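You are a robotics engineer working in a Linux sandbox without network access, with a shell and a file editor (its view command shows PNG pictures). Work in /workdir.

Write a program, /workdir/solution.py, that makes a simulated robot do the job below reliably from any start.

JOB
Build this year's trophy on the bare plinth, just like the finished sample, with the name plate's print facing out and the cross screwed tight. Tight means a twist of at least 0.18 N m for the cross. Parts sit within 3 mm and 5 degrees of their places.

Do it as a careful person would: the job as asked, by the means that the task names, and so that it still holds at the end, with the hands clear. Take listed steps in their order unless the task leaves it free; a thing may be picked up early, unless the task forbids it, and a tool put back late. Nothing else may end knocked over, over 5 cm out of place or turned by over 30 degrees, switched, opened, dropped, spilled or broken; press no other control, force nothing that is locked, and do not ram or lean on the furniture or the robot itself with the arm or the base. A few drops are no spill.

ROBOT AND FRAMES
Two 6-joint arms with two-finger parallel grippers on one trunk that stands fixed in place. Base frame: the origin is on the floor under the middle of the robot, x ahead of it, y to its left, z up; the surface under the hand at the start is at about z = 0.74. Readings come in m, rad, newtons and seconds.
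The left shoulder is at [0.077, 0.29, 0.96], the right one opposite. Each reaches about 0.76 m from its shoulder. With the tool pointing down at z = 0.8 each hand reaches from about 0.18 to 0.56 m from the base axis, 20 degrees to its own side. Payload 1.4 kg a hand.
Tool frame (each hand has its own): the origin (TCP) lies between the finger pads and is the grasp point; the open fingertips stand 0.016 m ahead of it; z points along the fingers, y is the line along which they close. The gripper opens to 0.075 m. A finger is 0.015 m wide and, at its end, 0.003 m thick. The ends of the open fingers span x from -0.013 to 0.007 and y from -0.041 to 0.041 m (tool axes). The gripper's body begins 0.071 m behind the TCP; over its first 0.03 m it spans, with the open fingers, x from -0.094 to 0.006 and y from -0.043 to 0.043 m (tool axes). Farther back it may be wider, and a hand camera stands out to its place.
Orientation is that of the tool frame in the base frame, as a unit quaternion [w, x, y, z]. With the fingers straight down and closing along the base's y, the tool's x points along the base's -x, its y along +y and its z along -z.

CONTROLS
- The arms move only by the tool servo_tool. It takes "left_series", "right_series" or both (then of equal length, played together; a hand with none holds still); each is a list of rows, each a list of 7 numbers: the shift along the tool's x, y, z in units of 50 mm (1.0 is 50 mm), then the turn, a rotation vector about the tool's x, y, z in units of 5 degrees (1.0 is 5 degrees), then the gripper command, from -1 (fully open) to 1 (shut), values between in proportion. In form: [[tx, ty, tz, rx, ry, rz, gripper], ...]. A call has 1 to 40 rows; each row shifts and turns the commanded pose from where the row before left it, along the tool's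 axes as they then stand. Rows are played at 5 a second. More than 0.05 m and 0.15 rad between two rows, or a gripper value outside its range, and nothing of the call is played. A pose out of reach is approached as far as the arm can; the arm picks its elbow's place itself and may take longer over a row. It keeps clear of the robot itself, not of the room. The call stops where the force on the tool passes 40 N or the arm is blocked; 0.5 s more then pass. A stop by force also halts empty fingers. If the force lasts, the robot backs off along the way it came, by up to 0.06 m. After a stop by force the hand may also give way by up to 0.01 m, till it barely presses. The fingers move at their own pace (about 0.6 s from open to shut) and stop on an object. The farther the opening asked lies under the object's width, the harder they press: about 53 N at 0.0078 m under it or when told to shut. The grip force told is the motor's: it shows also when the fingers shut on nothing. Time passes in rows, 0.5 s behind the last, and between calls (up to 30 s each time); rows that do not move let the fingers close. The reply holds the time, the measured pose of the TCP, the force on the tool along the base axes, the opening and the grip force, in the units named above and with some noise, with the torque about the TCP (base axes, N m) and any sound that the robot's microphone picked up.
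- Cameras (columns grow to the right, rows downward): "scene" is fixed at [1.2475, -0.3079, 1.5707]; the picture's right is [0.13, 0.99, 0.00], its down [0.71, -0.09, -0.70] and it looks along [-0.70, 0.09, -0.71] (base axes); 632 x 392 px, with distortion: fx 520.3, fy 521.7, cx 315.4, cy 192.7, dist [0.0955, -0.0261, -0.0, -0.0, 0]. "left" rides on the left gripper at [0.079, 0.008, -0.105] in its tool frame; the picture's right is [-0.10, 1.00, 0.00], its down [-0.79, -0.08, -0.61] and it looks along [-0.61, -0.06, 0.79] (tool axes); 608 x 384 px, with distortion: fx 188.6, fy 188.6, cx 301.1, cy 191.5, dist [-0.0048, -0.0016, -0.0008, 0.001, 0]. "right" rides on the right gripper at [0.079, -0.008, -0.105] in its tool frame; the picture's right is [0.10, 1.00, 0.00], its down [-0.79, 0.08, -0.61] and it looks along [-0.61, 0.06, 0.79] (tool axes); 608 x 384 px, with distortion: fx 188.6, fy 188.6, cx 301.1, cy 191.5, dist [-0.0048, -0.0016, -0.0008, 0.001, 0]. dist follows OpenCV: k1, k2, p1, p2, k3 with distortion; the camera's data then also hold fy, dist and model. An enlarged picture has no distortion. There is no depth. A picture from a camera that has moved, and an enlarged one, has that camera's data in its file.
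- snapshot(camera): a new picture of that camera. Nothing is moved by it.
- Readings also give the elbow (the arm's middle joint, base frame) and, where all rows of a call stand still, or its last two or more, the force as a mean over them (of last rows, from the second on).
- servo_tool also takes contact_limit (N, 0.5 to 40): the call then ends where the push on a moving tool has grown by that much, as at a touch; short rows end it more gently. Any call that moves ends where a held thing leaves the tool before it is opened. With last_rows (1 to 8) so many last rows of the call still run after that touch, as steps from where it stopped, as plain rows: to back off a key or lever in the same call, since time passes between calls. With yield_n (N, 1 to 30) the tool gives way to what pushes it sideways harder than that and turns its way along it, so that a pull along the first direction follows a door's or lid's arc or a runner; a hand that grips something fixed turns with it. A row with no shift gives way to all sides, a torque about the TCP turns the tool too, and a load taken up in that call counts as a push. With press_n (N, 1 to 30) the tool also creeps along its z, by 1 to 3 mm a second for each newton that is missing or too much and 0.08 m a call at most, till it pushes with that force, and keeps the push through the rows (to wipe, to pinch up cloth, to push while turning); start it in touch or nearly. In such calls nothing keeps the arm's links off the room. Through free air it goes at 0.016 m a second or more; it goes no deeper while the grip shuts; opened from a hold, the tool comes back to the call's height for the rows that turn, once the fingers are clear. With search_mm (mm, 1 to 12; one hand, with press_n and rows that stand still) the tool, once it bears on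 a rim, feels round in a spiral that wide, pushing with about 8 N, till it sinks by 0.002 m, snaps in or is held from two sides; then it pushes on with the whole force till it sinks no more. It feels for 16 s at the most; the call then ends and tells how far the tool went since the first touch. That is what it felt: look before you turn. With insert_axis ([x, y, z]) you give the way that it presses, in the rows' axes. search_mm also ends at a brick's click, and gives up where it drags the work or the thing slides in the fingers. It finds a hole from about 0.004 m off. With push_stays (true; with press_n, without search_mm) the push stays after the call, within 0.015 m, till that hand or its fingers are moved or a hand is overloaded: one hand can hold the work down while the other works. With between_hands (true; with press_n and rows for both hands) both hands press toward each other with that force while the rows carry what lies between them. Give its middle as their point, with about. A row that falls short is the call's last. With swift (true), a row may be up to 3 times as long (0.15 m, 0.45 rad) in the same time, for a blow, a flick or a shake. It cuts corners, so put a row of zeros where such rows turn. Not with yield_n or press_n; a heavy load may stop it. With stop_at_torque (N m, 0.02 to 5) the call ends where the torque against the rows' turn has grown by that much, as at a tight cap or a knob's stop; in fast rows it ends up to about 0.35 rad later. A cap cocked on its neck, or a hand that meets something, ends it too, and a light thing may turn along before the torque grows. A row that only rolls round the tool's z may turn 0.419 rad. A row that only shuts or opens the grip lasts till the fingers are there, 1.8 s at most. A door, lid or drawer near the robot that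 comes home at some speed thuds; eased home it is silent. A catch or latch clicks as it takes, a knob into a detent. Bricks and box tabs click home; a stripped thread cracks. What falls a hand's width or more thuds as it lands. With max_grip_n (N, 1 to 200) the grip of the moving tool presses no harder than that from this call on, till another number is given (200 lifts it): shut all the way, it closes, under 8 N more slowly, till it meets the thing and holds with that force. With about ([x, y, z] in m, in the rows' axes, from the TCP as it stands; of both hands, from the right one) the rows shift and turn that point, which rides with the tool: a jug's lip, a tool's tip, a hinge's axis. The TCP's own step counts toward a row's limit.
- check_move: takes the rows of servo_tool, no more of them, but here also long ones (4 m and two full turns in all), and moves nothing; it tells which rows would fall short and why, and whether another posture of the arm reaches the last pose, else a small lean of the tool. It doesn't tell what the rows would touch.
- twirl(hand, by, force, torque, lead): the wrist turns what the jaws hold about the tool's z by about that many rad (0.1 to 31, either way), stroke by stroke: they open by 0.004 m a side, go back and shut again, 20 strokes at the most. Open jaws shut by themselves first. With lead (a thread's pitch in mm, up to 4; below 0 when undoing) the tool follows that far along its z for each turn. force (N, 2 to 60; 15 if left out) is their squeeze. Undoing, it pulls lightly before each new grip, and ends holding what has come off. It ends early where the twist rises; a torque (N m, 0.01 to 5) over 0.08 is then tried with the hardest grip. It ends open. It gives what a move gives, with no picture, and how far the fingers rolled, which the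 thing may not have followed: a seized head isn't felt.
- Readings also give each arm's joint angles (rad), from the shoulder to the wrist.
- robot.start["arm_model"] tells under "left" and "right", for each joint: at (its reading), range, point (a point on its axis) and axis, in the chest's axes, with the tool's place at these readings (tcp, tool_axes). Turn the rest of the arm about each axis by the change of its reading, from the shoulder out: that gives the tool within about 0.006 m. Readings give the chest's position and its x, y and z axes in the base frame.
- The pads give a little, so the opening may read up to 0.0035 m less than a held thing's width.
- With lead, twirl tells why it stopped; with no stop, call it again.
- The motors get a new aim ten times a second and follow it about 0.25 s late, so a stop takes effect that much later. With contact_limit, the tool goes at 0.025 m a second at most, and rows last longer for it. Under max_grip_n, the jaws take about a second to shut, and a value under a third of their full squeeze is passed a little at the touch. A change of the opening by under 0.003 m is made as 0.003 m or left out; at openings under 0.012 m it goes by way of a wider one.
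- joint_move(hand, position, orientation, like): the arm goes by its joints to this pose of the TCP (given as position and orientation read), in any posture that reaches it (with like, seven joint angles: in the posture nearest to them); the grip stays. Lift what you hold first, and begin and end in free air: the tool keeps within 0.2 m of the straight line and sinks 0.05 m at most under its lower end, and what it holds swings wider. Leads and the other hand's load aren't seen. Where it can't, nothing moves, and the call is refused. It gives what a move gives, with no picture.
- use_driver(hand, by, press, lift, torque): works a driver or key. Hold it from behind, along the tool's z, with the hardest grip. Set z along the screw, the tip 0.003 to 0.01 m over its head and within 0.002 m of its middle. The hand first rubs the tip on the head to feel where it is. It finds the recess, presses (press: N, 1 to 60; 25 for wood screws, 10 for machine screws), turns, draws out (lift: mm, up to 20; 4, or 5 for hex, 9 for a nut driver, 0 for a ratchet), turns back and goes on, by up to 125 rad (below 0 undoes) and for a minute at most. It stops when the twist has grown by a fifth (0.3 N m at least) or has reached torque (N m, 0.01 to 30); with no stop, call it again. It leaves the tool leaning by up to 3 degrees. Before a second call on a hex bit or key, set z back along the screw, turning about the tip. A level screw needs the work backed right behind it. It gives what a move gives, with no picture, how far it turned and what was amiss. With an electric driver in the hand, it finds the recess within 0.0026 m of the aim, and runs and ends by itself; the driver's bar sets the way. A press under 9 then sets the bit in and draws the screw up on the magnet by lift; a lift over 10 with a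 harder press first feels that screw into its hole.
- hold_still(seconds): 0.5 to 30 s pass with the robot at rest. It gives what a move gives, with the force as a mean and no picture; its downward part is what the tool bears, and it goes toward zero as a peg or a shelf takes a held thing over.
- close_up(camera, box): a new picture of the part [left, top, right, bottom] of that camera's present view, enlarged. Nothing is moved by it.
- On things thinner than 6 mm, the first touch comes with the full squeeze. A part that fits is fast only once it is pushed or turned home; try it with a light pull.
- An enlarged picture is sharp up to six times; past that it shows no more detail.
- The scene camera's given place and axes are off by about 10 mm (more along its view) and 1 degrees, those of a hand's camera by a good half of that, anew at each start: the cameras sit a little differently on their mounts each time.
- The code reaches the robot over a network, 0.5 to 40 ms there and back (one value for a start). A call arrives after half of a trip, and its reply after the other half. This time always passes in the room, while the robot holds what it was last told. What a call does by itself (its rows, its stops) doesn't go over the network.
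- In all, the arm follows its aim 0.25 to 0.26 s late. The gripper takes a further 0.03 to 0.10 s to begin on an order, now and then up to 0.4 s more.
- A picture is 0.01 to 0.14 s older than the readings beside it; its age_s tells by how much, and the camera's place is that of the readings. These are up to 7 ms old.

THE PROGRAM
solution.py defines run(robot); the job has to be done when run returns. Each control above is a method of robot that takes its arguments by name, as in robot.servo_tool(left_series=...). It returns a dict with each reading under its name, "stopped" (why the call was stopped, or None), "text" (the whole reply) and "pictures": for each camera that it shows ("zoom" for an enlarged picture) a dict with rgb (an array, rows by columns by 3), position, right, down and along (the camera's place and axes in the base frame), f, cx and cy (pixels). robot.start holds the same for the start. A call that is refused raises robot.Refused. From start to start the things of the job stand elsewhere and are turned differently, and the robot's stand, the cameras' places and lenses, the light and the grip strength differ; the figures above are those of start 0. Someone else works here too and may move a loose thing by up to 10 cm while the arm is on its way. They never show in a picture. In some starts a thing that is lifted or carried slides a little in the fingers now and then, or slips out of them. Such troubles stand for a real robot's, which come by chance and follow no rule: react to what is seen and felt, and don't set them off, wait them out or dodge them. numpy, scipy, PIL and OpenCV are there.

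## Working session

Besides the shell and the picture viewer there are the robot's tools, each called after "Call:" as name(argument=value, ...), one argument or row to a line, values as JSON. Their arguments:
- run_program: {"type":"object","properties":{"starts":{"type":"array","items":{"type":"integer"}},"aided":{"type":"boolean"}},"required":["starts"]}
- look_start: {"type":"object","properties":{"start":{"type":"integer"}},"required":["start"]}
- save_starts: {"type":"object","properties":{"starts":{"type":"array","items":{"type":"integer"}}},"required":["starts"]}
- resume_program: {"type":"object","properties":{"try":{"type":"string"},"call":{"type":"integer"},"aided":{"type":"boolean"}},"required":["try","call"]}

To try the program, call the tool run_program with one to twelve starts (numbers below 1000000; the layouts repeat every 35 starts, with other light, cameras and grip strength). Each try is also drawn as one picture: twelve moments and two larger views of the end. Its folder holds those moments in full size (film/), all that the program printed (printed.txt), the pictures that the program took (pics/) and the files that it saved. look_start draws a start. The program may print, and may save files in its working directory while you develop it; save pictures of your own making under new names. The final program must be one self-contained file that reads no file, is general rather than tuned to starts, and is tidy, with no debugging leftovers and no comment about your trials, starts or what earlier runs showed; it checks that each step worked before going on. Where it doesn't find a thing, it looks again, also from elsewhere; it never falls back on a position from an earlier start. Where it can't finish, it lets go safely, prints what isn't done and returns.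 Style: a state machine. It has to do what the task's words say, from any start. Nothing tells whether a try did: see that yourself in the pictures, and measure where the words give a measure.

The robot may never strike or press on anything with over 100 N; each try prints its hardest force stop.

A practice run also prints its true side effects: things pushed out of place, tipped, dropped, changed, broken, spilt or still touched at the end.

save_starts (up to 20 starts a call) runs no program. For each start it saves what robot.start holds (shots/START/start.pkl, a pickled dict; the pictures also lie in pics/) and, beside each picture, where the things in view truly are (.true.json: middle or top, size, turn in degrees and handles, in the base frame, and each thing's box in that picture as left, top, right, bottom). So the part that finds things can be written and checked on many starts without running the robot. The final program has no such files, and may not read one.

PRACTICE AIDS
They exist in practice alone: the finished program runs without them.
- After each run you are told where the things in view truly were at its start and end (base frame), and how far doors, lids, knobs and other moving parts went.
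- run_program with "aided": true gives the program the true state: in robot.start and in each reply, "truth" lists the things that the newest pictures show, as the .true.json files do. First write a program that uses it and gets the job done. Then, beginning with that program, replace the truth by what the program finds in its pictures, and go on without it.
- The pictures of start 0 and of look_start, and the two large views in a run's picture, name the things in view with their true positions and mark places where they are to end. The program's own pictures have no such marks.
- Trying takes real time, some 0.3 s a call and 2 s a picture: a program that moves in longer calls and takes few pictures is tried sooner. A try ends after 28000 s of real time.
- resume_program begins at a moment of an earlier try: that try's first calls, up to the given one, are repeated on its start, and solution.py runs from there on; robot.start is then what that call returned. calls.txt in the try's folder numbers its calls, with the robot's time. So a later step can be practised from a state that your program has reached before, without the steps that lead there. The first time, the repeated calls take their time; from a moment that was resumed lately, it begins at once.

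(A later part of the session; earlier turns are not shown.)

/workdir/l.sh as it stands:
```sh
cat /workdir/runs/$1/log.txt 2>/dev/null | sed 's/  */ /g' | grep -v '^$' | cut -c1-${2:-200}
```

Call:
run_program(
  starts=[219,242,243,244,212,215,216,218,220,221,241,225],
)

```text
start 219: the program ran to its end; ended at 1908 s after 1339 calls; force stops 0; side effects: none; picture: runs/052_start219/film.png
truly, at the start (base frame, m): round foot middle [0.42, -0.374, 0.747], turned 60.0 degrees; large ring middle [0.394, 0.187, 0.745], turned 98.0 degrees; cone middle [0.635, 0.214, 0.753], turned -137.0 degrees; medium ring middle [0.452, -0.216, 0.745], turned 100.0 degrees; stem middle [0.565, -0.32, 0.757], turned -58.0 degrees; small ring middle [0.497, 0.18, 0.745], turned 136.0 degrees; collar middle [0.419, 0.028, 0.747], turned -165.0 degrees; neck middle [0.718, -0.257, 0.747], turned -28.0 degrees; crown middle [0.608, 0.284, 0.756], turned 14.0 degrees; name plate middle [0.551, -0.194, 0.76], turned -99.0 degrees; cross middle [0.554, -0.401, 0.748], turned 165.0 degrees
truly, at the end (base frame, m): round foot middle [0.578, -0.01, 0.777], turned 100.0 degrees; large ring middle [0.578, -0.01, 0.789], turned 118.0 degrees; cone middle [0.578, -0.01, 0.807], turned -176.0 degrees; medium ring middle [0.578, -0.01, 0.824], turned 109.0 degrees; stem middle [0.579, -0.01, 0.846], turned -30.0 degrees; small ring middle [0.578, -0.01, 0.868], turned 126.0 degrees; collar middle [0.579, -0.01, 0.88], turned -176.0 degrees; neck middle [0.579, -0.01, 0.894], turned -9.0 degrees; crown middle [0.578, -0.01, 0.917], turned -22.0 degrees; name plate middle [0.518, -0.009, 0.778], turned -90.0 degrees; cross middle [0.578, -0.01, 0.952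], turned -34.0 degrees; plate holder middle [0.551, -0.194, 0.746], turned -99.0 degrees
Trouble in INSERT_PLATE: the name plate did not go into its slot
Trouble in THREAD: the large ring did not come to rest over its place
   ! 431 stopped in row 6 (left hand): the held thing left the tool; the commanded pose is now the measured one []
Trouble in PICK: the left arm was stopped (stopped in row 6 (left hand): the held thing left the tool; the commanded pose is now the measured one)
Trouble in START_CROSS: the right hand is held back by something
   ! 1074 stopped in row 9 (left hand): the arm was blocked (hand on something outside); the commanded pose is now the measured one []
The trophy is built and its cross is tight.
real time 3644

start 242: the program ran to its end; ended at 1404 s after 927 calls; force stops 0; side effects: none; picture: runs/052_start242/film.png
truly, at the start (base frame, m): round foot middle [0.402, -0.218, 0.747], turned 129.0 degrees; large ring middle [0.37, -0.121, 0.745], turned -139.0 degrees; cone middle [0.39, 0.239, 0.753], turned -124.0 degrees; medium ring middle [0.491, -0.198, 0.745], turned -143.0 degrees; stem middle [0.297, -0.361, 0.757], turned 76.0 degrees; small ring middle [0.462, 0.162, 0.745], turned -133.0 degrees; collar middle [0.518, 0.115, 0.747], turned -25.0 degrees; neck middle [0.611, -0.068, 0.747], turned -112.0 degrees; crown middle [0.521, 0.197, 0.756], turned 33.0 degrees; name plate middle [0.58, -0.336, 0.76], turned -85.0 degrees; cross middle [0.331, -0.026, 0.748], turned -130.0 degrees; plate holder middle [0.58, -0.336, 0.746], turned -85.0 degrees
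truly, at the end (base frame, m): round foot middle [0.478, -0.01, 0.777], turned 150.0 degrees; large ring middle [0.478, -0.01, 0.789], turned -133.0 degrees; cone middle [0.478, -0.01, 0.807], turned -150.0 degrees; medium ring middle [0.478, -0.01, 0.825], turned -124.0 degrees; stem middle [0.479, -0.01, 0.846], turned 165.0 degrees; small ring middle [0.478, -0.011, 0.868], turned -154.0 degrees; collar middle [0.478, -0.011, 0.88], turned -59.0 degrees; neck middle [0.478, -0.011, 0.894], turned -107.0 degrees; crown middle [0.478, -0.01, 0.917], turned 2.0 degrees; name plate middle [0.418, -0.009, 0.778], turned -90.0 degrees; cross middle [0.478, -0.01, 0.952], turned -9.0 degrees
The trophy is built and its cross is tight.
real time 3505

start 243: the program ran to its end; ended at 1452 s after 956 calls; force stops 0; side effects: none; picture: runs/052_start243/film.png
truly, at the start (base frame, m): round foot middle [0.397, -0.152, 0.747], turned 106.0 degrees; large ring middle [0.393, 0.479, 0.745], turned -104.0 degrees; cone middle [0.36, 0.105, 0.753], turned 134.0 degrees; medium ring middle [0.362, 0.279, 0.745], turned -76.0 degrees; stem middle [0.569, 0.134, 0.757], turned 22.0 degrees; small ring middle [0.294, 0.232, 0.745], turned 141.0 degrees; collar middle [0.511, 0.26, 0.747], turned 115.0 degrees; neck middle [0.681, -0.072, 0.747], turned 151.0 degrees; crown middle [0.511, 0.343, 0.756], turned -67.0 degrees; name plate middle [0.507, -0.113, 0.76], turned -79.0 degrees; cross middle [0.389, -0.026, 0.748], turned 121.0 degrees; bare plinth middle [0.47, 0.09, 0.84], turned -90.0 degrees; plate holder middle [0.507, -0.113, 0.746], turned -79.0 degrees
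truly, at the end (base frame, m): round foot middle [0.478, 0.089, 0.777], turned 124.0 degrees; large ring middle [0.478, 0.09, 0.789], turned -160.0 degrees; cone middle [0.478, 0.09, 0.807], turned 140.0 degrees; medium ring middle [0.478, 0.09, 0.825], turned -58.0 degrees; stem middle [0.479, 0.09, 0.847], turned 26.0 degrees; small ring middle [0.478, 0.09, 0.868], turned 173.0 degrees; collar middle [0.478, 0.09, 0.88], turned 88.0 degrees; neck middle [0.479, 0.09, 0.894], turned 169.0 degrees; crown middle [0.478, 0.09, 0.917], turned -106.0 degrees; name plate middle [0.418, 0.091, 0.778], turned -90.0 degrees; cross middle [0.478, 0.09, 0.952], turned 16.0 degrees; bare plinth middle [0.47, 0.09, 0.84], turned -90.0 degrees; plate holder middle [0.506, -0.114, 0.746], turned -79.0 degrees
Trouble in PICK: the fingers did not close on the medium ring
The trophy is built and its cross is tight.
real time 3275

start 244: the program ran to its end; ended at 1523 s after 1015 calls; force stops 0; side effects: none; picture: runs/052_start244/film.png
truly, at the start (base frame, m): round foot middle [0.265, -0.218, 0.747], turned 121.0 degrees; large ring middle [0.355, 0.223, 0.745], turned -14.0 degrees; cone middle [0.338, 0.131, 0.753], turned -74.0 degrees; medium ring middle [0.68, -0.347, 0.745], turned -17.0 degrees; stem middle [0.616, -0.199, 0.757], turned 118.0 degrees; small ring middle [0.394, 0.009, 0.745], turned 133.0 degrees; collar middle [0.461, -0.001, 0.747], turned 38.0 degrees; neck middle [0.44, -0.329, 0.747], turned -19.0 degrees; crown middle [0.455, -0.268, 0.756], turned -147.0 degrees; name plate middle [0.413, -0.442, 0.76], turned -80.0 degrees; cross middle [0.297, -0.394, 0.748], turned 161.0 degrees; bare plinth middle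 [0.42, -0.11, 0.84], turned -90.0 degrees; plate holder middle [0.413, -0.442, 0.746], turned -80.0 degrees; finished trophy middle [0.652, -0.07, 0.857], turned -65.0 degrees
truly, at the end (base frame, m): round foot middle [0.428, -0.11, 0.777], turned 159.0 degrees; large ring middle [0.428, -0.11, 0.789], turned -47.0 degrees; cone middle [0.429, -0.11, 0.807], turned -91.0 degrees; medium ring middle [0.428, -0.11, 0.824], turned 25.0 degrees; stem middle [0.429, -0.11, 0.846], turned 133.0 degrees; small ring middle [0.428, -0.11, 0.868], turned 123.0 degrees; collar middle [0.428, -0.111, 0.88], turned 22.0 degrees; neck middle [0.428, -0.11, 0.894], turned 8.0 degrees; crown middle [0.428, -0.11, 0.917], turned -124.0 degrees; name plate middle [0.368, -0.109, 0.778], turned -90.0 degrees; cross middle [0.428, -0.11, 0.952], turned -34.0 degrees; plate holder middle [0.413, -0.444, 0.746], turned -80.0 degrees; bare plinth middle [0.42, -0.11, 0.84], turned -90.0 degrees
Trouble in PICK: the left arm has no room where it is to go
Trouble in PICK: the left arm has no room where it is to go
   ! 370 stopped in row 5 (right hand): the held thing left the tool; the commanded pose is now the measured one []
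Trouble in THREAD: the right arm was stopped (stopped in row 5 (right hand): the held thing left the tool; the commanded pose is now the measured one)
The trophy is built and its cross is tight.
real time 3328

start 212: the program ran to its end; ended at 1384 s after 904 calls; force stops 0; side effects: none; picture: runs/052_start212/film.png
truly, at the start (base frame, m): round foot middle [0.671, -0.304, 0.747], turned 148.0 degrees; large ring middle [0.478, 0.058, 0.745], turned -112.0 degrees; cone middle [0.307, 0.002, 0.753], turned 90.0 degrees; medium ring middle [0.306, -0.3, 0.745], turned 102.0 degrees; stem middle [0.68, -0.097, 0.757], turned -68.0 degrees; small ring middle [0.419, 0.245, 0.745], turned 46.0 degrees; collar middle [0.59, 0.001, 0.747], turned -140.0 degrees; neck middle [0.492, -0.23, 0.747], turned -172.0 degrees; crown middle [0.395, 0.009, 0.756], turned -68.0 degrees; name plate middle [0.512, -0.309, 0.76], turned -107.0 degrees; cross middle [0.385, -0.275, 0.748], turned 33.0 degrees; bare plinth middle [0.47, -0.11, 0.84], turned -90.0 degrees; plate holder middle [0.512, -0.309, 0.746], turned -107.0 degrees
truly, at the end (base frame, m): round foot middle [0.478, -0.11, 0.777], turned 168.0 degrees; large ring middle [0.478, -0.11, 0.789], turned -127.0 degrees; cone middle [0.478, -0.11, 0.807], turned 62.0 degrees; medium ring middle [0.478, -0.11, 0.824], turned -176.0 degrees; stem middle [0.479, -0.11, 0.846], turned -65.0 degrees; small ring middle [0.478, -0.11, 0.868], turned 6.0 degrees; collar middle [0.479, -0.11, 0.88], turned -156.0 degrees; neck middle [0.479, -0.11, 0.894], turned -133.0 degrees; crown middle [0.479, -0.11, 0.917], turned -79.0 degrees; name plate middle [0.418, -0.11, 0.778], turned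 -90.0 degrees; cross middle [0.478, -0.11, 0.952], turned -35.0 degrees; plate holder middle [0.512, -0.308, 0.746], turned -107.0 degrees; bare plinth middle [0.47, -0.11, 0.84], turned -90.0 degrees
The trophy is built and its cross is tight.
real time 3093

start 215: the program ran to its end; ended at 306 s after 238 calls; force stops 0; side effects: none; picture: runs/052_start215/film.png
truly, at the start (base frame, m): round foot middle [0.35, 0.109, 0.747], turned -147.0 degrees; large ring middle [0.368, -0.129, 0.745], turned -47.0 degrees; cone middle [0.442, 0.235, 0.753], turned -132.0 degrees; medium ring middle [0.506, 0.128, 0.745], turned -101.0 degrees; stem middle [0.468, -0.22, 0.757], turned 68.0 degrees; small ring middle [0.575, 0.062, 0.745], turned -11.0 degrees; collar middle [0.344, 0.199, 0.747], turned -23.0 degrees; neck middle [0.291, -0.164, 0.747], turned 66.0 degrees; crown middle [0.517, -0.136, 0.756], turned 73.0 degrees; name plate middle [0.665, -0.217, 0.76], turned -115.0 degrees; cross middle [0.45, -0.132, 0.748], turned 101.0 degrees; bare plinth middle [0.47, -0.01, 0.84], turned -90.0 degrees
truly, at the end (base frame, m): round foot middle [0.35, 0.109, 0.747], turned -147.0 degrees; large ring middle [0.368, -0.129, 0.745], turned -47.0 degrees; cone middle [0.442, 0.235, 0.753], turned -132.0 degrees; medium ring middle [0.506, 0.128, 0.745], turned -101.0 degrees; stem middle [0.468, -0.22, 0.757], turned 68.0 degrees; small ring middle [0.575, 0.062, 0.745], turned -11.0 degrees; collar middle [0.344, 0.199, 0.747], turned -23.0 degrees; neck middle [0.291, -0.164, 0.747], turned 66.0 degrees; crown middle [0.517, -0.136, 0.756], turned 73.0 degrees; name plate middle [0.665, -0.217, 0.76], turned -115.0 degrees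; cross middle [0.45, -0.132, 0.748], turned 101.0 degrees; plate holder middle [0.665, -0.217, 0.746], turned -115.0 degrees; bare plinth middle [0.47, -0.01, 0.84], turned -90.0 degrees; pencil middle [0.823, -0.494, 0.829], turned -29.0 degrees; pen middle [0.826, -0.525, 0.815], turned 29.0 degrees
Trouble in PICK: no hand can get at the name plate
Trouble in PICK: no hand can get at the name plate
Trouble in PICK: no hand can get at the name plate
Trouble in PICK: no hand can get at the name plate
Trouble in PICK: no hand can get at the name plate
Trouble in PICK: no hand can get at the name plate
Trouble in PICK: no hand can get at the name plate
Trouble in PICK: no hand can get at the name plate
Trouble in PICK: no hand can get at the name plate
Trouble in PICK: no hand can get at the name plate
real time 348

start 216: the program ran to its end; ended at 1490 s after 983 calls; force stops 0; side effects: none; picture: runs/052_start216/film.png
truly, at the start (base frame, m): round foot middle [0.598, -0.325, 0.747], turned 161.0 degrees; large ring middle [0.353, -0.191, 0.745], turned 164.0 degrees; cone middle [0.351, 0.044, 0.753], turned -79.0 degrees; medium ring middle [0.444, -0.193, 0.745], turned 180.0 degrees; stem middle [0.288, -0.205, 0.757], turned -34.0 degrees; small ring middle [0.498, 0.102, 0.745], turned -65.0 degrees; collar middle [0.574, 0.094, 0.747], turned 122.0 degrees; neck middle [0.255, -0.094, 0.747], turned 90.0 degrees; crown middle [0.269, 0.2, 0.756], turned -123.0 degrees; name plate middle [0.459, -0.367, 0.76], turned -66.0 degrees; cross middle [0.575, -0.18, 0.748], turned 162.0 degrees; bare plinth middle [0.42, -0.06, 0.84], turned -90.0 degrees; plate holder middle [0.459, -0.367, 0.746], turned -66.0 degrees
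truly, at the end (base frame, m): round foot middle [0.428, -0.06, 0.777], turned -164.0 degrees; large ring middle [0.428, -0.06, 0.789], turned 162.0 degrees; cone middle [0.428, -0.06, 0.807], turned -83.0 degrees; medium ring middle [0.428, -0.06, 0.824], turned 173.0 degrees; stem middle [0.428, -0.061, 0.846], turned -74.0 degrees; small ring middle [0.429, -0.061, 0.868], turned -85.0 degrees; collar middle [0.428, -0.061, 0.88], turned 94.0 degrees; neck middle [0.429, -0.061, 0.894], turned 40.0 degrees; crown middle [0.428, -0.061, 0.917], turned -106.0 degrees; name plate middle [0.368, -0.06, 0.778], turned -90.0 degrees; cross middle [0.428, -0.06, 0.952], turned -27.0 degrees; plate holder middle [0.459, -0.367, 0.746], turned -66.0 degrees; bare plinth middle [0.42, -0.06, 0.84], turned -90.0 degrees
The trophy is built and its cross is tight.
real time 3296

start 218: the program ran to its end; ended at 1393 s after 908 calls; force stops 0; side effects: none; picture: runs/052_start218/film.png
truly, at the start (base frame, m): round foot middle [0.277, 0.048, 0.747], turned -111.0 degrees; large ring middle [0.559, 0.088, 0.745], turned 10.0 degrees; cone middle [0.365, 0.2, 0.753], turned -3.0 degrees; medium ring middle [0.338, -0.258, 0.745], turned -6.0 degrees; stem middle [0.4, -0.208, 0.757], turned 57.0 degrees; small ring middle [0.353, 0.314, 0.745], turned -58.0 degrees; collar middle [0.358, -0.078, 0.747], turned 101.0 degrees; neck middle [0.353, 0.146, 0.747], turned -50.0 degrees; crown middle [0.405, 0.388, 0.756], turned 153.0 degrees; name plate middle [0.615, -0.217, 0.76], turned -69.0 degrees; cross middle [0.423, 0.177, 0.748], turned 3.0 degrees; bare plinth middle [0.42, 0.04, 0.84], turned -90.0 degrees; sample sign middle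 [0.653, 0.33, 0.76], turned -90.0 degrees; plate holder middle [0.615, -0.217, 0.746], turned -69.0 degrees
truly, at the end (base frame, m): round foot middle [0.428, 0.04, 0.777], turned -72.0 degrees; large ring middle [0.429, 0.04, 0.789], turned -1.0 degrees; cone middle [0.428, 0.04, 0.807], turned -22.0 degrees; medium ring middle [0.428, 0.04, 0.825], turned -4.0 degrees; stem middle [0.429, 0.04, 0.846], turned 81.0 degrees; small ring middle [0.428, 0.039, 0.868], turned -131.0 degrees; collar middle [0.429, 0.04, 0.88], turned 102.0 degrees; neck middle [0.429, 0.04, 0.894], turned -49.0 degrees; crown middle [0.428, 0.039, 0.917], turned 95.0 degrees; name plate middle [0.368, 0.041, 0.778], turned -90.0 degrees; cross middle [0.428, 0.04, 0.952], turned -82.0 degrees; bare plinth middle [0.42, 0.04, 0.84], turned -90.0 degrees
The trophy is built and its cross is tight.
real time 3071

start 220: the program ran to its end; ended at 1564 s after 1044 calls; force stops 0; side effects: none; picture: runs/052_start220/film.png
truly, at the start (base frame, m): round foot middle [0.487, -0.119, 0.747], turned 8.0 degrees; large ring middle [0.585, -0.019, 0.745], turned 72.0 degrees; cone middle [0.357, 0.175, 0.753], turned 94.0 degrees; medium ring middle [0.563, -0.335, 0.745], turned 57.0 degrees; stem middle [0.593, -0.113, 0.757], turned -168.0 degrees; small ring middle [0.416, 0.328, 0.745], turned -59.0 degrees; collar middle [0.638, 0.271, 0.747], turned 93.0 degrees; neck middle [0.323, -0.089, 0.747], turned 36.0 degrees; crown middle [0.335, -0.011, 0.756], turned 158.0 degrees; name plate middle [0.462, -0.271, 0.76], turned -81.0 degrees; cross middle [0.61, 0.177, 0.748], turned -150.0 degrees; plate holder middle [0.462, -0.271, 0.746],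 turned -81.0 degrees; bare plinth middle [0.47, 0.09, 0.84], turned -90.0 degrees
truly, at the end (base frame, m): round foot middle [0.478, 0.091, 0.777], turned 28.0 degrees; large ring middle [0.478, 0.09, 0.789], turned 78.0 degrees; cone middle [0.478, 0.09, 0.807], turned 89.0 degrees; medium ring middle [0.478, 0.09, 0.824], turned 102.0 degrees; stem middle [0.479, 0.09, 0.846], turned -147.0 degrees; small ring middle [0.478, 0.09, 0.868], turned -94.0 degrees; collar middle [0.478, 0.09, 0.88], turned 65.0 degrees; neck middle [0.479, 0.09, 0.894], turned 20.0 degrees; crown middle [0.479, 0.09, 0.917], turned 147.0 degrees; name plate middle [0.418, 0.091, 0.778], turned -90.0 degrees; cross middle [0.478, 0.09, 0.952], turned -15.0 degrees; plate holder middle [0.462, -0.271, 0.746], turned -81.0 degrees; bare plinth middle [0.47, 0.09, 0.84], turned -90.0 degrees
The trophy is built and its cross is tight.
real time 3240

start 221: the program ran to its end; ended at 512 s after 347 calls; force stops 0; side effects: none; picture: runs/052_start221/film.png
truly, at the start (base frame, m): round foot middle [0.327, -0.362, 0.747], turned -27.0 degrees; large ring middle [0.269, -0.05, 0.745], turned -39.0 degrees; cone middle [0.32, 0.311, 0.753], turned 82.0 degrees; medium ring middle [0.39, -0.219, 0.745], turned -175.0 degrees; stem middle [0.43, -0.268, 0.757], turned -101.0 degrees; small ring middle [0.478, 0.237, 0.745], turned 58.0 degrees; collar middle [0.493, -0.126, 0.747], turned -8.0 degrees; neck middle [0.361, -0.147, 0.747], turned -91.0 degrees; crown middle [0.341, 0.119, 0.756], turned -96.0 degrees; name plate middle [0.625, -0.181, 0.76], turned -125.0 degrees; cross middle [0.313, -0.267, 0.748], turned -160.0 degrees; bare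 plinth middle [0.42, -0.01, 0.84], turned -90.0 degrees; plate holder middle [0.625, -0.181, 0.746], turned -125.0 degrees; finished trophy middle [0.576, 0.102, 0.857], turned -89.0 degrees
truly, at the end (base frame, m): round foot middle [0.327, -0.362, 0.747], turned -27.0 degrees; large ring middle [0.269, -0.05, 0.745], turned -39.0 degrees; cone middle [0.32, 0.311, 0.753], turned 82.0 degrees; medium ring middle [0.39, -0.219, 0.745], turned -175.0 degrees; stem middle [0.43, -0.268, 0.757], turned -101.0 degrees; small ring middle [0.478, 0.237, 0.745], turned 58.0 degrees; collar middle [0.493, -0.126, 0.747], turned -8.0 degrees; neck middle [0.361, -0.147, 0.747], turned -91.0 degrees; crown middle [0.341, 0.119, 0.756], turned -96.0 degrees; name plate middle [0.514, 0.02, 0.758], turned 159.0 degrees; cross middle [0.313, -0.267, 0.748], turned -160.0 degrees; bare plinth middle [0.42, -0.01, 0.84], turned -90.0 degrees; finished trophy middle [0.576, 0.102, 0.857], turned -89.0 degrees; plate holder middle [0.623, -0.182, 0.746], turned -125.0 degrees; sample sign middle [0.653, 0.28, 0.76], turned -90.0 degrees
   ! 132 stopped in row 15 (right hand): the held thing left the tool; the commanded pose is now the measured one []
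Trouble in INSERT_PLATE: the right arm was stopped (stopped in row 15 (right hand): the held thing left the tool; the commanded pose is now the measured one)
Trouble in PICK: no hand can get at the name plate
Trouble in PICK: no hand can get at the name plate
Trouble in PICK: no hand can get at the name plate
Trouble in PICK: no hand can get at the name plate
Trouble in PICK: no hand can get at the name plate
Trouble in PICK: no hand can get at the name plate
Trouble in READ_PLATE: the print of the name plate could not be read
Trouble in PICK: no hand can get at the name plate
Trouble in PICK: the right hand is held back by something
real time 547

start 241: the program ran to its end; ended at 1382 s after 909 calls; force stops 0; side effects: none; picture: runs/052_start241/film.png
truly, at the start (base frame, m): round foot middle [0.485, -0.288, 0.747], turned 157.0 degrees; large ring middle [0.297, -0.227, 0.745], turned 73.0 degrees; cone middle [0.258, 0.097, 0.753], turned 151.0 degrees; medium ring middle [0.608, -0.002, 0.745], turned -14.0 degrees; stem middle [0.521, -0.163, 0.757], turned -64.0 degrees; small ring middle [0.29, 0.176, 0.745], turned -167.0 degrees; collar middle [0.4, 0.108, 0.747], turned 118.0 degrees; neck middle [0.272, -0.087, 0.747], turned -178.0 degrees; crown middle [0.212, 0.007, 0.756], turned 128.0 degrees; name plate middle [0.584, -0.38, 0.76], turned -119.0 degrees; cross middle [0.531, 0.075, 0.748], turned 36.0 degrees; bare plinth middle [0.42, -0.06, 0.84], turned -90.0 degrees; plate holder middle [0.584, -0.38, 0.746], turned -119.0 degrees; sample sign middle [0.653, 0.23, 0.76], turned -90.0 degrees
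truly, at the end (base frame, m): round foot middle [0.428, -0.06, 0.777], turned -172.0 degrees; large ring middle [0.428, -0.06, 0.789], turned 101.0 degrees; cone middle [0.428, -0.06, 0.807], turned 180.0 degrees; medium ring middle [0.428, -0.06, 0.824], turned -38.0 degrees; stem middle [0.429, -0.06, 0.846], turned -49.0 degrees; small ring middle [0.428, -0.06, 0.868], turned -157.0 degrees; collar middle [0.428, -0.06, 0.88], turned 97.0 degrees; neck middle [0.429, -0.06, 0.894], turned 135.0 degrees; crown middle [0.428, -0.06, 0.917], turned -123.0 degrees; name plate middle [0.368, -0.06, 0.778], turned -90.0 degrees; cross middle [0.428, -0.06, 0.952], turned -102.0 degrees; bare plinth middle [0.42, -0.06, 0.84], turned -90.0 degrees
The trophy is built and its cross is tight.
real time 3094

start 225: the program ran to its end; ended at 1459 s after 952 calls; force stops 0; side effects: none; picture: runs/052_start225/film.png
truly, at the start (base frame, m): round foot middle [0.402, -0.38, 0.747], turned -31.0 degrees; large ring middle [0.497, -0.073, 0.745], turned -100.0 degrees; cone middle [0.236, 0.08, 0.753], turned 116.0 degrees; medium ring middle [0.182, -0.044, 0.745], turned -115.0 degrees; stem middle [0.413, -0.194, 0.757], turned 121.0 degrees; small ring middle [0.304, 0.167, 0.745], turned 59.0 degrees; collar middle [0.362, 0.186, 0.747], turned 149.0 degrees; neck middle [0.266, -0.209, 0.747], turned -107.0 degrees; crown middle [0.302, 0.319, 0.756], turned 9.0 degrees; name plate middle [0.522, -0.225, 0.76], turned -64.0 degrees; cross middle [0.325, -0.114, 0.748], turned -94.0 degrees; bare plinth middle [0.37, 0.04, 0.84], turned -90.0 degrees; plate holder middle [0.522, -0.225, 0.746], turned -64.0 degrees; finished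 trophy middle [0.654, 0.147, 0.857], turned -115.0 degrees; sample sign middle [0.603, 0.33, 0.76], turned -90.0 degrees
truly, at the end (base frame, m): round foot middle [0.378, 0.04, 0.777], turned 28.0 degrees; large ring middle [0.378, 0.04, 0.789], turned -81.0 degrees; cone middle [0.378, 0.04, 0.807], turned 171.0 degrees; medium ring middle [0.378, 0.04, 0.824], turned -79.0 degrees; stem middle [0.378, 0.04, 0.846], turned 149.0 degrees; small ring middle [0.378, 0.04, 0.868], turned 41.0 degrees; collar middle [0.379, 0.04, 0.88], turned 126.0 degrees; neck middle [0.378, 0.04, 0.894], turned -136.0 degrees; crown middle [0.378, 0.04, 0.917], turned -86.0 degrees; name plate middle [0.318, 0.04, 0.778], turned -90.0 degrees; cross middle [0.378, 0.04, 0.952], turned -19.0 degrees; bare plinth middle [0.37, 0.04, 0.84], turned -90.0 degrees; plate holder middle [0.523, -0.225, 0.746], turned -64.0 degrees
The trophy is built and its cross is tight.
real time 3178
```

```bash
cd /workdir; sh l.sh 052_start215 170 | sed -n '1,200p' | grep -v "^[0-9]*\[[0-9]*\] \(plinth\|first\)" | head -70; ls runs/052_start215 | grep PICK
```

```text
0[-1] == CALIBRATE None
7[0] fingers 0.97 0.18 [-3.81 -0.77 7.49 6.57 -3.81 -2.42]
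10[1] fingers 0.97 0.21 [ 4.64 4.14 5.45 -1.99 2.7 3.91]
24[7] left 0.99 [ 4.69 39.41 -21.6 44.78 34.77 70.09]
27[8] left 0.99 [ -9.32 -20.79 -8.32 -11.04 35.76 -0.83]
30[9] left 0.99 [ 1.62 0.69 1.43 2.64 -3.24 3.23]
33[10] left 0.96 [-1.31 0.26 -2.41 -0.16 -1.03 -0.13]
36[11] left 1.00 [-1.29 0.36 0.57 -4.21 4.66 2.25]
39[12] left 0.99 [ 0.19 1.58 1.69 3.85 -0.37 1.09]
42[13] left 0.98 [-1.74 1.1 -2.28 5.95 3.51 1.27]
47[14] right 0.98 [ 2.61 0.6 -0.67 -1.4 -10.8 -4.39]
50[15] right 1.00 [ 2.19 1.29 4.37 -3.5 0.96 -0.15]
53[16] right 1.00 [ 0.64 -0.09 -0.68 -1.36 2.61 -4.74]
56[17] right 0.99 [ 2.6 -1.05 0.85 -0.83 -4.02 -10.53]
59[18] right 0.99 [ 0.67 0.56 0.41 -2.69 -2.96 -4.31]
62[19] right 0.99 [-2.78 5.01 0.33 5.3 -5.1 3.32]
62[19] cal [ 10.06 5.41 -9.59 -59.18 -36.75 -74.32 1.19 2.98 1.97 -0.03 -0.03 0.07 -0.61 1.83 -0.08 -48.95 7.79 0.76 3.41 -47.71 2.84 1.75 2.49 7.13 -0.01 0.16 0.04 6.24
 0.65 3.94 0.73 -20.34 484.91 -20.11 768.79 -25.12] [2.91 2.3 2.62 2.53 2.13 1.71 2.56] [1.42 2.45 2.05 1.74 4.92 1.62 5.86]
62[19] == SURVEY None
68[21] identify [('round foot', 0.99), ('collar', 0.27)]
69[22] identify [('collar', 0.99), ('crown', 0.9)]
69[22] clutter [0.36 0.19 0.79 0.02 0.02 1.51 0. ]
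70[23] identify [('cone', 0.99), ('collar', 0.38)]
71[24] identify [('medium ring', 0.96), ('small ring', 0.48)]
72[25] identify [('small ring', 0.96), ('neck', 0.41)]
72[25] survey left [0.22 0.28 1.11] 118.00 4 [[0.3546856618097851, 0.19128987682432141]]
79[28] identify [('neck', 0.93), ('small ring', 0.19)]
80[29] identify [('large ring', 0.96), ('medium ring', 0.2)]
81[30] identify [('cross', 0.91), ('small ring', 0.25)]
82[31] identify [('stem', 0.98), ('crown', 0.18)]
83[32] identify [('crown', 0.98), ('collar', 0.84)]
84[33] identify [('small ring', 0.46)]
84[33] clutter [ 0.66 -0.27 0.78 0.01 0.03 1.39 0. ]
84[33] survey right [ 0.21 -0.23 1.11] 100.60 9 [[0.6490075517276671, -0.2692335058259307]]
90[35] identify [('collar', 0.99), ('crown', 0.9)]
90[35] clutter [0.35 0.19 0.79 0.02 0.02 0.64 0. ]
91[36] clutter [0.73 0.26 0.84 0.06 0.04 1.54 0. ]
91[36] survey left [0.34 0.36 1.12] 77.82 9 [[0.3542795255655818, 0.1935399830323984], [0.7188100476323405, 0.27056545364247225]]
98[39] identify [('name plate', 0.96), ('large ring', 0.26)]
98[39] print 918.49 -1.00 0.17 0.00 1.0
98[39] survey right [ 0.37 -0.35 1.14] 74.15 10 
104[41] identify [('round foot', 0.17)]
104[41] clutter [0.73 0.26 0.84 0.06 0.04 1.55 0. ]
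104[41] survey left [0.4 0.35 1.13] 53.85 10 [[0.717091148721355, 0.2638333629527043]]
109[42] survey right [ 0.17 -0.36 1.12] 36.84 10 
113[44] identify [('collar', 0.99), ('crown', 0.78)]
113[44] survey right [0.27 0. 1.04] 28.93 11 
119[46] identify [('round foot', 0.21)]
119[46] clutter [0.73 0.27 0.84 0.06 0.04 1.54 0. ]
119[46] survey left [0.37 0.18 1.12] 27.15 11 [[0.7179980453873109, 0.2744507406998476]]
119[46] == CHOOSE None
119[46] == PICK name plate
119[46] TROUBLE no hand can get at the name plate
119[46] == RECOVER name plate
125[46] == CHOOSE name plate
133[48] identify [('name plate', 0.91), ('large ring', 0.31)]
133[48] print 1063.54 -1.00 0.13 0.00 1.0
133[48] survey right [ 0.37 -0.33 1.11] 1118.00 11 
133[48] == PICK name plate
133[48] TROUBLE no hand can get at the name plate
133[48] == RECOVER name plate
137[48] == CHOOSE name plate
145[50] clutter [0.6 0.16 0.77 0.02 0.01 1.38 0. ]
146[51] identify [('name plate', 0.91), ('large ring', 0.26)]
146[51] print 1321.08 -1.00 0.21 0.00 1.0
146[51] survey right [ 0.36 -0.2 1.13] 1158.00 11 [[0.596414565090809, 0.15208770384038126]]
146[51] == PICK name plate
146[51] TROUBLE no hand can get at the name plate
146[51] == RECOVER name plate
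152[51] == CHOOSE name plate
ck_0119_PICK_name_plate.pkl
ck_0133_PICK_name_plate.pkl
ck_0146_PICK_name_plate.pkl
ck_0160_PICK_name_plate.pkl
ck_0172_PICK_name_plate.pkl
ck_0186_PICK_name_plate.pkl
ck_0198_PICK_name_plate.pkl
ck_0212_PICK_name_plate.pkl
ck_0226_PICK_name_plate.pkl
ck_0238_PICK_name_plate.pkl
```

```bash
cd /workdir && sed -n '1,304p' dev/h_sight.py
```

```text
# ---------------------------------------------------------------- looking about

def around(obstacle, height):
    """A ring of points a little outside an obstacle."""
    return circle(np.hypot(*obstacle[3:5]) + obstacle[6] + 0.01, height, 8) + [*obstacle[:2], 0]


def well_inside(shown):
    """The places of the grid that are shown together with their four neighbours."""
    return shown & (~shown @ (cdist(GRID, GRID) < 0.05) == 0)


class Lookout:
    """Finds out where the hands and the things truly are."""

    def __init__(self, arms, bench):
        self.arms, self.bench = arms, bench
        self.random = np.random.default_rng(1)

    def rest_posture(self, arm, variant=0):
        sign = np.sign(arm.linkage.base[1])
        heading, lean, x, y = ((-0.15, 0.35, 0.26, 0.31), (-0.5, 0.45, 0.29, 0.22), (0.1, 0.15, 0.25, 0.27))[variant % 3]
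        return arm.posture(pose(leaning(sign * heading, lean), (x, sign * y, self.bench.table + 0.32)))

    def rest(self, arm, obstacles):
        if np.abs(arm.joints - self.rest_posture(arm)).max() > 0.1:
            arm.go(self.rest_posture(arm), obstacles)

    def viewpoints(self, arm, obstacles, low, high, count, towards=None):
        """Random postures that are clear of the obstacles, with the TCP between two corners."""
        places = self.random.uniform(low, high, (count, 3))
        aims = places - arm.linkage.base if towards is None else towards - places
        headings = np.arctan2(aims[:, 1], aims[:, 0]) + self.random.uniform(-0.8, 0.8, count)
        leans = self.random.uniform(*((-0.3, 0.6) if towards is None else (0, 1.1)), count)
        postures = arm.posture(np.array([pose(leaning(*angles), place) for place, *angles in zip(places, headings, leans)]))
        postures = postures[arm.linkage.slack(postures) > 0.12]
        return postures[arm.clearance(postures, obstacles) > 0.03]

    def high_viewpoints(self, arm, count, towards=None):
        """Viewpoints on the arm's own side that are safe whatever stands on the table."""
        near, far = np.sort(np.sign(arm.linkage.base[1]) * np.array([-0.1, 0.42]))
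        return self.viewpoints(arm, self.bench.unknown(), (0.2, near, self.bench.table + 0.2),
                               (0.55 if towards is not None else 0.66, far, self.bench.table + 0.38), count, towards)

    def measure_hand(self, arm, calibration):
        for variant in range(3):
            arm.go(self.rest_posture(arm, variant), self.bench.unknown())
            view = arm.look(apply(arm.tool, block((7,), (-45, 45), (16, -20))))
            fit = fit_fingers(view, arm.opening, arm.mount)
            note('fingers',fit.support,fit.error,twist(inverse(arm.mount)@inverse(fit.frame))/MM)
            if fit.support > 0.8:
                return calibration.add_fingers(arm, fit)
        raise Trouble("the %s fingers were not found in their camera's picture" % arm.side)

    def find_plinth(self):
        """Searches for the plinth that is being built on. Returns the arm that sees it, and its fit."""
        bench = self.bench
        for variant in (1, 2, 0):
            for arm in self.arms:
                arm.go(self.rest_posture(arm, variant), bench.unknown())
                for place in dark_blocks(arm.look(), bench.table)[:3]:
                    if bench.sample is None or np.linalg.norm(place - bench.sample[:3, 3]) > 0.05:
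                        fit = first_plinth_fit(arm.look(place + PLINTH_POINTS, 1.8), place, bench.built)
                        if fit:
                            return arm, fit
        raise Trouble("the plinth was not found")

    def find_plinth_again(self):
        arm, fit = self.find_plinth()
        self.bench.plinth, self.bench.plinth_lost = self.upright(arm.camera, fit.frame), False

    def calibrate(self):
        """Looks at the plinth from many postures to learn how each arm's readings are off."""
        bench, obstacles = self.bench, self.bench.unknown()
        for arm in self.arms:
            self.rest(arm, obstacles)
        calibration = Calibration(self.arms, bench.table)
        for arm in self.arms:
            self.measure_hand(arm, calibration)
        calibration.add_plinth(*self.find_plinth())
        for arm in self.arms:
            self.rest(arm.other, obstacles)
            used, points = [arm.joints], apply(calibration.plinth, PLINTH_POINTS)
            postures = self.high_viewpoints(arm, 3000, points.mean(0))
            postures = postures[arm.sees(postures, points).all(1)]
            while calibration.agreeing(arm) < 7:
                if len(used) > 14 or not len(postures):
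                    raise Trouble("the sightings of the plinth disagree")
                apart = np.linalg.norm(postures[:, None] - used, axis=2).min(1)
                used.append(postures[np.argsort(apart)[int(len(apart) * (0.5 if len(used) < 2 else 0.95))]])
                arm.go(used[-1], obstacles)
                doubt = 1 / (1 + calibration.agreeing(arm))
                view = arm.look(apply(calibration.plinth, PLINTH_POINTS), 1.25 + 0.7 * doubt)
                fit = fit_plinth(view, inverse(arm.camera) @ calibration.plinth, 0.015 * doubt, 0.04 * doubt)
                note(arm.side,fit.support,twist(inverse(calibration.plinth)@arm.camera@fit.frame)/MM)
                if fit.support > 0.85:
                    calibration.add_plinth(arm, fit)
        bench.plinth = calibration.plinth
        bench.table = bench.plinth[2, 3] - PLINTH_HEIGHT
        note('cal',calibration.values/MM,*[np.linalg.norm(calibration.sighting_misses(a),axis=1) for a in self.arms])

    def find_sample(self, arm, view):
        bench = self.bench
        for place in dark_blocks(view, bench.table):
            if np.linalg.norm(place - bench.plinth[:3, 3]) > 0.1:
                close = arm.look(np.vstack([place + PLINTH_POINTS, place + 0.2 * UP]), 1.4)
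                fit = first_plinth_fit(close, place, list(SHAPES))
                if fit:
                    return self.upright(arm.camera, fit.frame)
        return None

    def upright(self, camera, frame):
        """A plinth's pose on the table, from its pose in a camera's frame."""
        seen = camera @ frame
        return standing(*seen[:2, 3], self.bench.table + PLINTH_HEIGHT, bearing(seen[:3, 0]))

    @staticmethod
    def legible(eyes, points):
        """For each eye and point on the table: is the view near and steep enough to tell what lies there?"""
        return np.sum((points - eyes) ** 2, -1) < 0.9 * (eyes - points)[..., 2]

    def in_view(self, arm, points, obstacles):
        return arm.sees(arm.joints, points, obstacles)[0] & self.legible(arm.camera[:3, 3], points)

    def scan(self, arm):
        """Brings the bench up to date with all that one wide picture shows. Returns the places of unexplained things."""
        bench, view, into = self.bench, arm.look(), inverse(arm.camera)
        if bench.sample is None:
            bench.sample = self.find_sample(arm, view)
        tall, eye = bench.trophies(), arm.camera[:3, 3]
        shown = self.in_view(arm, bench.grid, tall)
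        columns, rows = view.project(apply(into, bench.grid[shown])).T.astype(int)
        bench.bare[shown] |= view.maps["table"][rows.clip(0, view.height - 1), columns.clip(0, view.width - 1)] > 0.8
        known, confirmed, leads = np.zeros((view.height, view.width), bool), [], []

        def zone_of(pieces, frame):
            distance = np.linalg.norm(apply(frame, pieces[0]).mean(0) - eye)
            return grown(silhouette(view, pieces, into @ frame), int(view.focal * 0.005 / distance) + 1)

        taken = view.maps["yellow"] + view.maps["white"] > 0.5
        bench.clutter = [thing for thing in bench.clutter if not self.in_view(arm, around(thing, bench.table), tall).all()
                         or taken[zone_of([around(thing, bench.table)], np.eye(4))].mean() > 0.03]
        for name, frame in list(bench.loose.items()):
            shape, zone = bench.shapes[name], zone_of(bench.shapes[name].pieces, frame)
            if not self.in_view(arm, apply(frame, shape.corners), bench.things([name])).all():
                known |= zone
            elif view.maps[shape.hue][zone].sum() > 0.4 * silhouette(view, shape.pieces, into @ frame).sum():
                known |= zone
                confirmed.append(name)
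            else:
                note('gone',name)
                del bench.loose[name]
        for name in sorted(bench.fallen.difference(bench.loose, bench.built)):
            if self.look_for(arm, view, name):
                known |= zone_of(SHAPES[name].pieces, bench.loose[name])
        for patch in patches(view, 12):
            place = view.on_plane(centroid(patch), bench.table + 0.008)
            rim = grown(patch, 3) & ~grown(patch, 1)
            if (known[patch].mean() < 0.3 and view.maps["table"][rim].mean() > 0.3 and self.legible(eye, place)
                    and unblocked(eye[None], place[None], tall, 0.003)[0] and not self.examine(arm, view, patch, confirmed)):
                leads.append(place)
        return leads

    def unexplained(self, view, name):
        """The patches of a thing's material that are none of the other known things."""
        bench, material = self.bench, "white" if SHAPES[name].material == "white" else "gold"
        pieces = [apply(frame, bench.shapes[other].points) for other, frame in bench.loose.items() if other != "holder"]
        for plinth, names in ((bench.plinth, bench.built), (bench.sample, SHAPES)):
            if plinth is not None:
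                pieces += [apply(plinth, piece) for piece in SLOT_RIM + [np.vstack(placed(other)) for other in names]]
        seen = [piece for piece in (apply(inverse(view.camera), piece) for piece in pieces) if piece[:, 2].min() > 0.005]
        size = round(view.focal * 0.004)
        mask = (view.maps[material] > 0.5) & view.over_table & ~grown(silhouette(view, seen, np.eye(4)), size // 2 + 1)
        return [filled(blob) for blob in blobs(grown(grown(mask, -(size // 2)), size // 2), 8 * size ** 2)]

    def look_for(self, arm, view, name):
        """Takes a close look at whatever might be a fallen thing, nearest to where it was first. True if it is found."""
        bench, eye = self.bench, arm.camera[:3, 3]
        places = [view.on_plane(centroid(patch), bench.table + 0.012) for patch in self.unexplained(view, name)]
        places = [place for place in places if self.legible(eye, place)]
        for place in sorted(places, key=lambda place: np.linalg.norm(place - bench.last_seen.get(name, bench.plinth)[:3, 3]))[:4]:
            close = arm.look(place + block((-40, 40), (-40, 40), (-12, 20)))
            pixel = close.project(apply(inverse(arm.camera), place))
            floors = [floor[2] for floor in bench.floors(place).values()]
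            for patch in sorted(self.unexplained(close, name), key=lambda patch: np.linalg.norm(centroid(patch) - pixel))[:1]:
                frame = fit_fallen(close, patch, name, floors, lambda frame: self.covers(arm, name, frame))
                if frame is not None:
                    bench.enter(name, frame)
                    return True
        return False

    def covers(self, arm, name, frame):
        """All that may hide a thing from an arm's camera."""
        fingers_seen = [apply(inverse(arm.camera) @ arm.other.tool, piece) for piece in fingers(arm.other.opening)]
        near = np.linalg.norm((arm.other.tool - frame)[:3, 3]) < 0.06
        return arm.finger_covers() + fingers_seen * int(near) + self.bench.covers(arm.camera, name, apply(frame, SHAPES[name].corners))

    def examine(self, arm, view, patch, confirmed):
        """Takes a close look at an unexplained patch, and enters it as one of the job's things (True) or as clutter."""
        bench = self.bench
        edge = np.argwhere(grown(patch, 2) & ~grown(patch, 1))[:, ::-1]
        spread = np.array([view.on_plane(pixel, bench.table) for pixel in edge])
        middle = view.on_plane(centroid(patch), bench.table)
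        if arm.sees(arm.joints, spread, bench.trophies()).mean() < 0.5 or np.ptp(spread, axis=0).max() > 0.2:
            return False
        close = arm.look(spread, 1.6)
        pixel = close.project(apply(inverse(arm.camera), middle))
        near = sorted(patches(close, 0.3 * patch.sum()), key=lambda other: np.linalg.norm(centroid(other) - pixel))
        ruled_out = {*confirmed, *bench.built, *bench.fallen, "name plate" if "name plate" in bench.fallen else "holder"}
        shapes = {name: shape for name, shape in AT_REST.items() if name not in ruled_out}
        covers = arm.finger_covers() + bench.covers(arm.camera, None, [middle + 0.03 * unit(arm.camera[:3, 3] - middle)])
        found = identify(close, near[0], bench.table, shapes, covers) if near else None
        if found:
            bench.enter(*found)
            confirmed.append(found[0])
            return True
        if not view.contains(edge, 1).all() or view.maps["table"][edge[:, 1], edge[:, 0]].mean() < 0.55:
            return False
        sight = middle - arm.camera[:3, 3]
        depth = np.ptp(spread @ level(bearing(sight)))
        height = min(depth * -sight[2] / np.hypot(*sight[:2]), np.ptp(spread, axis=0).max())
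        bench.add_clutter(footprint(spread + height * UP))
        note('clutter',footprint(spread + height * UP))
        return False

    def survey(self, wanted, hint=None):
        """Looks over the table from fresh viewpoints until the wanted things are found.

        With a hint it looks near that place first; without one it goes on until little is left unseen.
        """
        bench = self.bench
        reach = np.min([np.linalg.norm(GRID - arm.linkage.base[:2], axis=1) for arm in self.arms], 0)
        worth, doubt = 1.0 * (reach < 0.74) * (np.abs(GRID[:, 1]) < 0.62), np.full(len(GRID), 6.0)
        if hint is not None:
            worth *= 1 + 30 * (np.linalg.norm(GRID - hint[:2], axis=1) < 0.14)
        for arm in self.arms:
            self.rest(arm, bench.obstacles())
        choices = []
        for arm in self.arms:
            postures = self.high_viewpoints(arm, 2000)[:250]
            eyes = (arm.linkage.forward(postures) @ arm.mount)[:, None, :3, 3]
            shown = self.legible(eyes, bench.grid) & arm.sees(postures, bench.grid, alone=True)
            choices += [(arm, *choice) for choice in zip(postures, well_inside(shown))]
        for _ in range(14):
            arm, posture, expected = choices.pop(int(np.argmax([worth @ choice[2] for choice in choices])))
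            found = all(name in bench.loose for name in wanted)
            if found and (hint is not None or bench.sample is not None and worth @ expected < 25):
                break
            self.rest(arm.other, bench.unknown())
            arm.go(posture, bench.unknown())
            leads = self.scan(arm)
            note('survey',arm.side,arm.camera[:3,3],worth@expected,len(bench.loose),np.array(leads)[:,:2].tolist() if leads else '')
            worth *= np.where(well_inside(self.in_view(arm, bench.grid, bench.trophies())), 0.05, np.where(expected, 0.5, 1))
            for lead in leads:
                near = np.linalg.norm(GRID - lead[:2], axis=1) < 0.04
                worth[near], doubt[near] = doubt[near], doubt[near] / 3

    def sight(self, arm, name, frame, shift, tilt=0.01, border=1.5):
        """A thing's pose as this arm now sees it, or None if it is not near the given pose; for the plate also its face."""
        shape = (self.bench.shapes if name in self.bench.loose else SHAPES)[name]
        view = arm.look(apply(frame, shape.corners + np.sign(shape.corners - shape.middle) * shift), border)
        covers = self.covers(arm, name, frame)
        fit = fit_thing(view, shape, inverse(arm.camera) @ frame, shift, tilt, covers)
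        note('measure',name,fit.support,share(view,shape.material,shape.pieces,fit.frame,covers),(twist(inverse(frame)@arm.camera@fit.frame)/MM).round(1),fit=(shape.pieces,fit.frame))
        if fit.support < np.interp(share(view, shape.material, shape.pieces, fit.frame, covers), (0.15, 0.5), (0.9, 0.55)):
            return None, None
        face, flip = read_plate(view, fit.frame) if shape is PLATE else (None, np.eye(4))
        return arm.camera @ fit.frame @ flip, face

    def measure(self, *arguments):
        return self.sight(*arguments)[0]

    def read_print(self, name):
        """Looks at the faces of a fallen plate from close by, until it is clear where its print is."""
        bench, choices, faces = self.bench, [], []
        frame = bench.loose[name]
        middle, marks = apply(frame, PLATE.middle), apply(frame, (PLATE.middle + PLATE.corners) / 2)
        for arm in self.arms:
            self.rest(arm, bench.obstacles())
        for arm in self.arms:
            postures = self.viewpoints(arm, bench.obstacles(), middle + [-0.2, -0.2, 0.06], middle + [0.1, 0.2, 0.2], 3000, middle)
            postures = postures[arm.sees(postures, marks, bench.things([name, "holder"])).all(1)]
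            sights = (arm.linkage.forward(postures) @ arm.mount)[:, :3, 3] - middle
            choices += [(sight @ frame[:3, 0] / np.linalg.norm(sight) ** 1.5, arm, posture) for sight, posture in zip(sights, postures)]
        choices.sort(key=lambda choice: choice[0])
        for squareness, arm, posture in sorted(choices[:1] + choices[-1:], key=lambda choice: -abs(choice[0])):
            if "printed" not in faces and squareness * frame[2, 0] > -0.6 * abs(squareness):
                self.rest(arm.other, bench.obstacles())
                arm.go(posture, bench.obstacles())
                seen, face = self.sight(arm, name, bench.loose[name], 0.01, 0.1)
                faces.append(face)
                if seen is not None:
                    bench.enter(name, levelled(name, seen))
        if not any(faces):
            del bench.loose[name]
            raise Trouble("the print of the name plate could not be read")

    def misplacement(self, arm, plinth, name, yaw=0.0):
        """How far a thing is from its place on the plinth, along and about its own axes; None if it is not seen there."""
        goal = arm.camera @ plinth @ goal_on_plinth(name) @ pose(turn(yaw * UP))
        seen = self.measure(arm, name, goal, 0.005 if name == "cross" else 0.003, (0.02, 0.02, 0.1))
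        return None if seen is None else twist(inverse(goal) @ seen)
```

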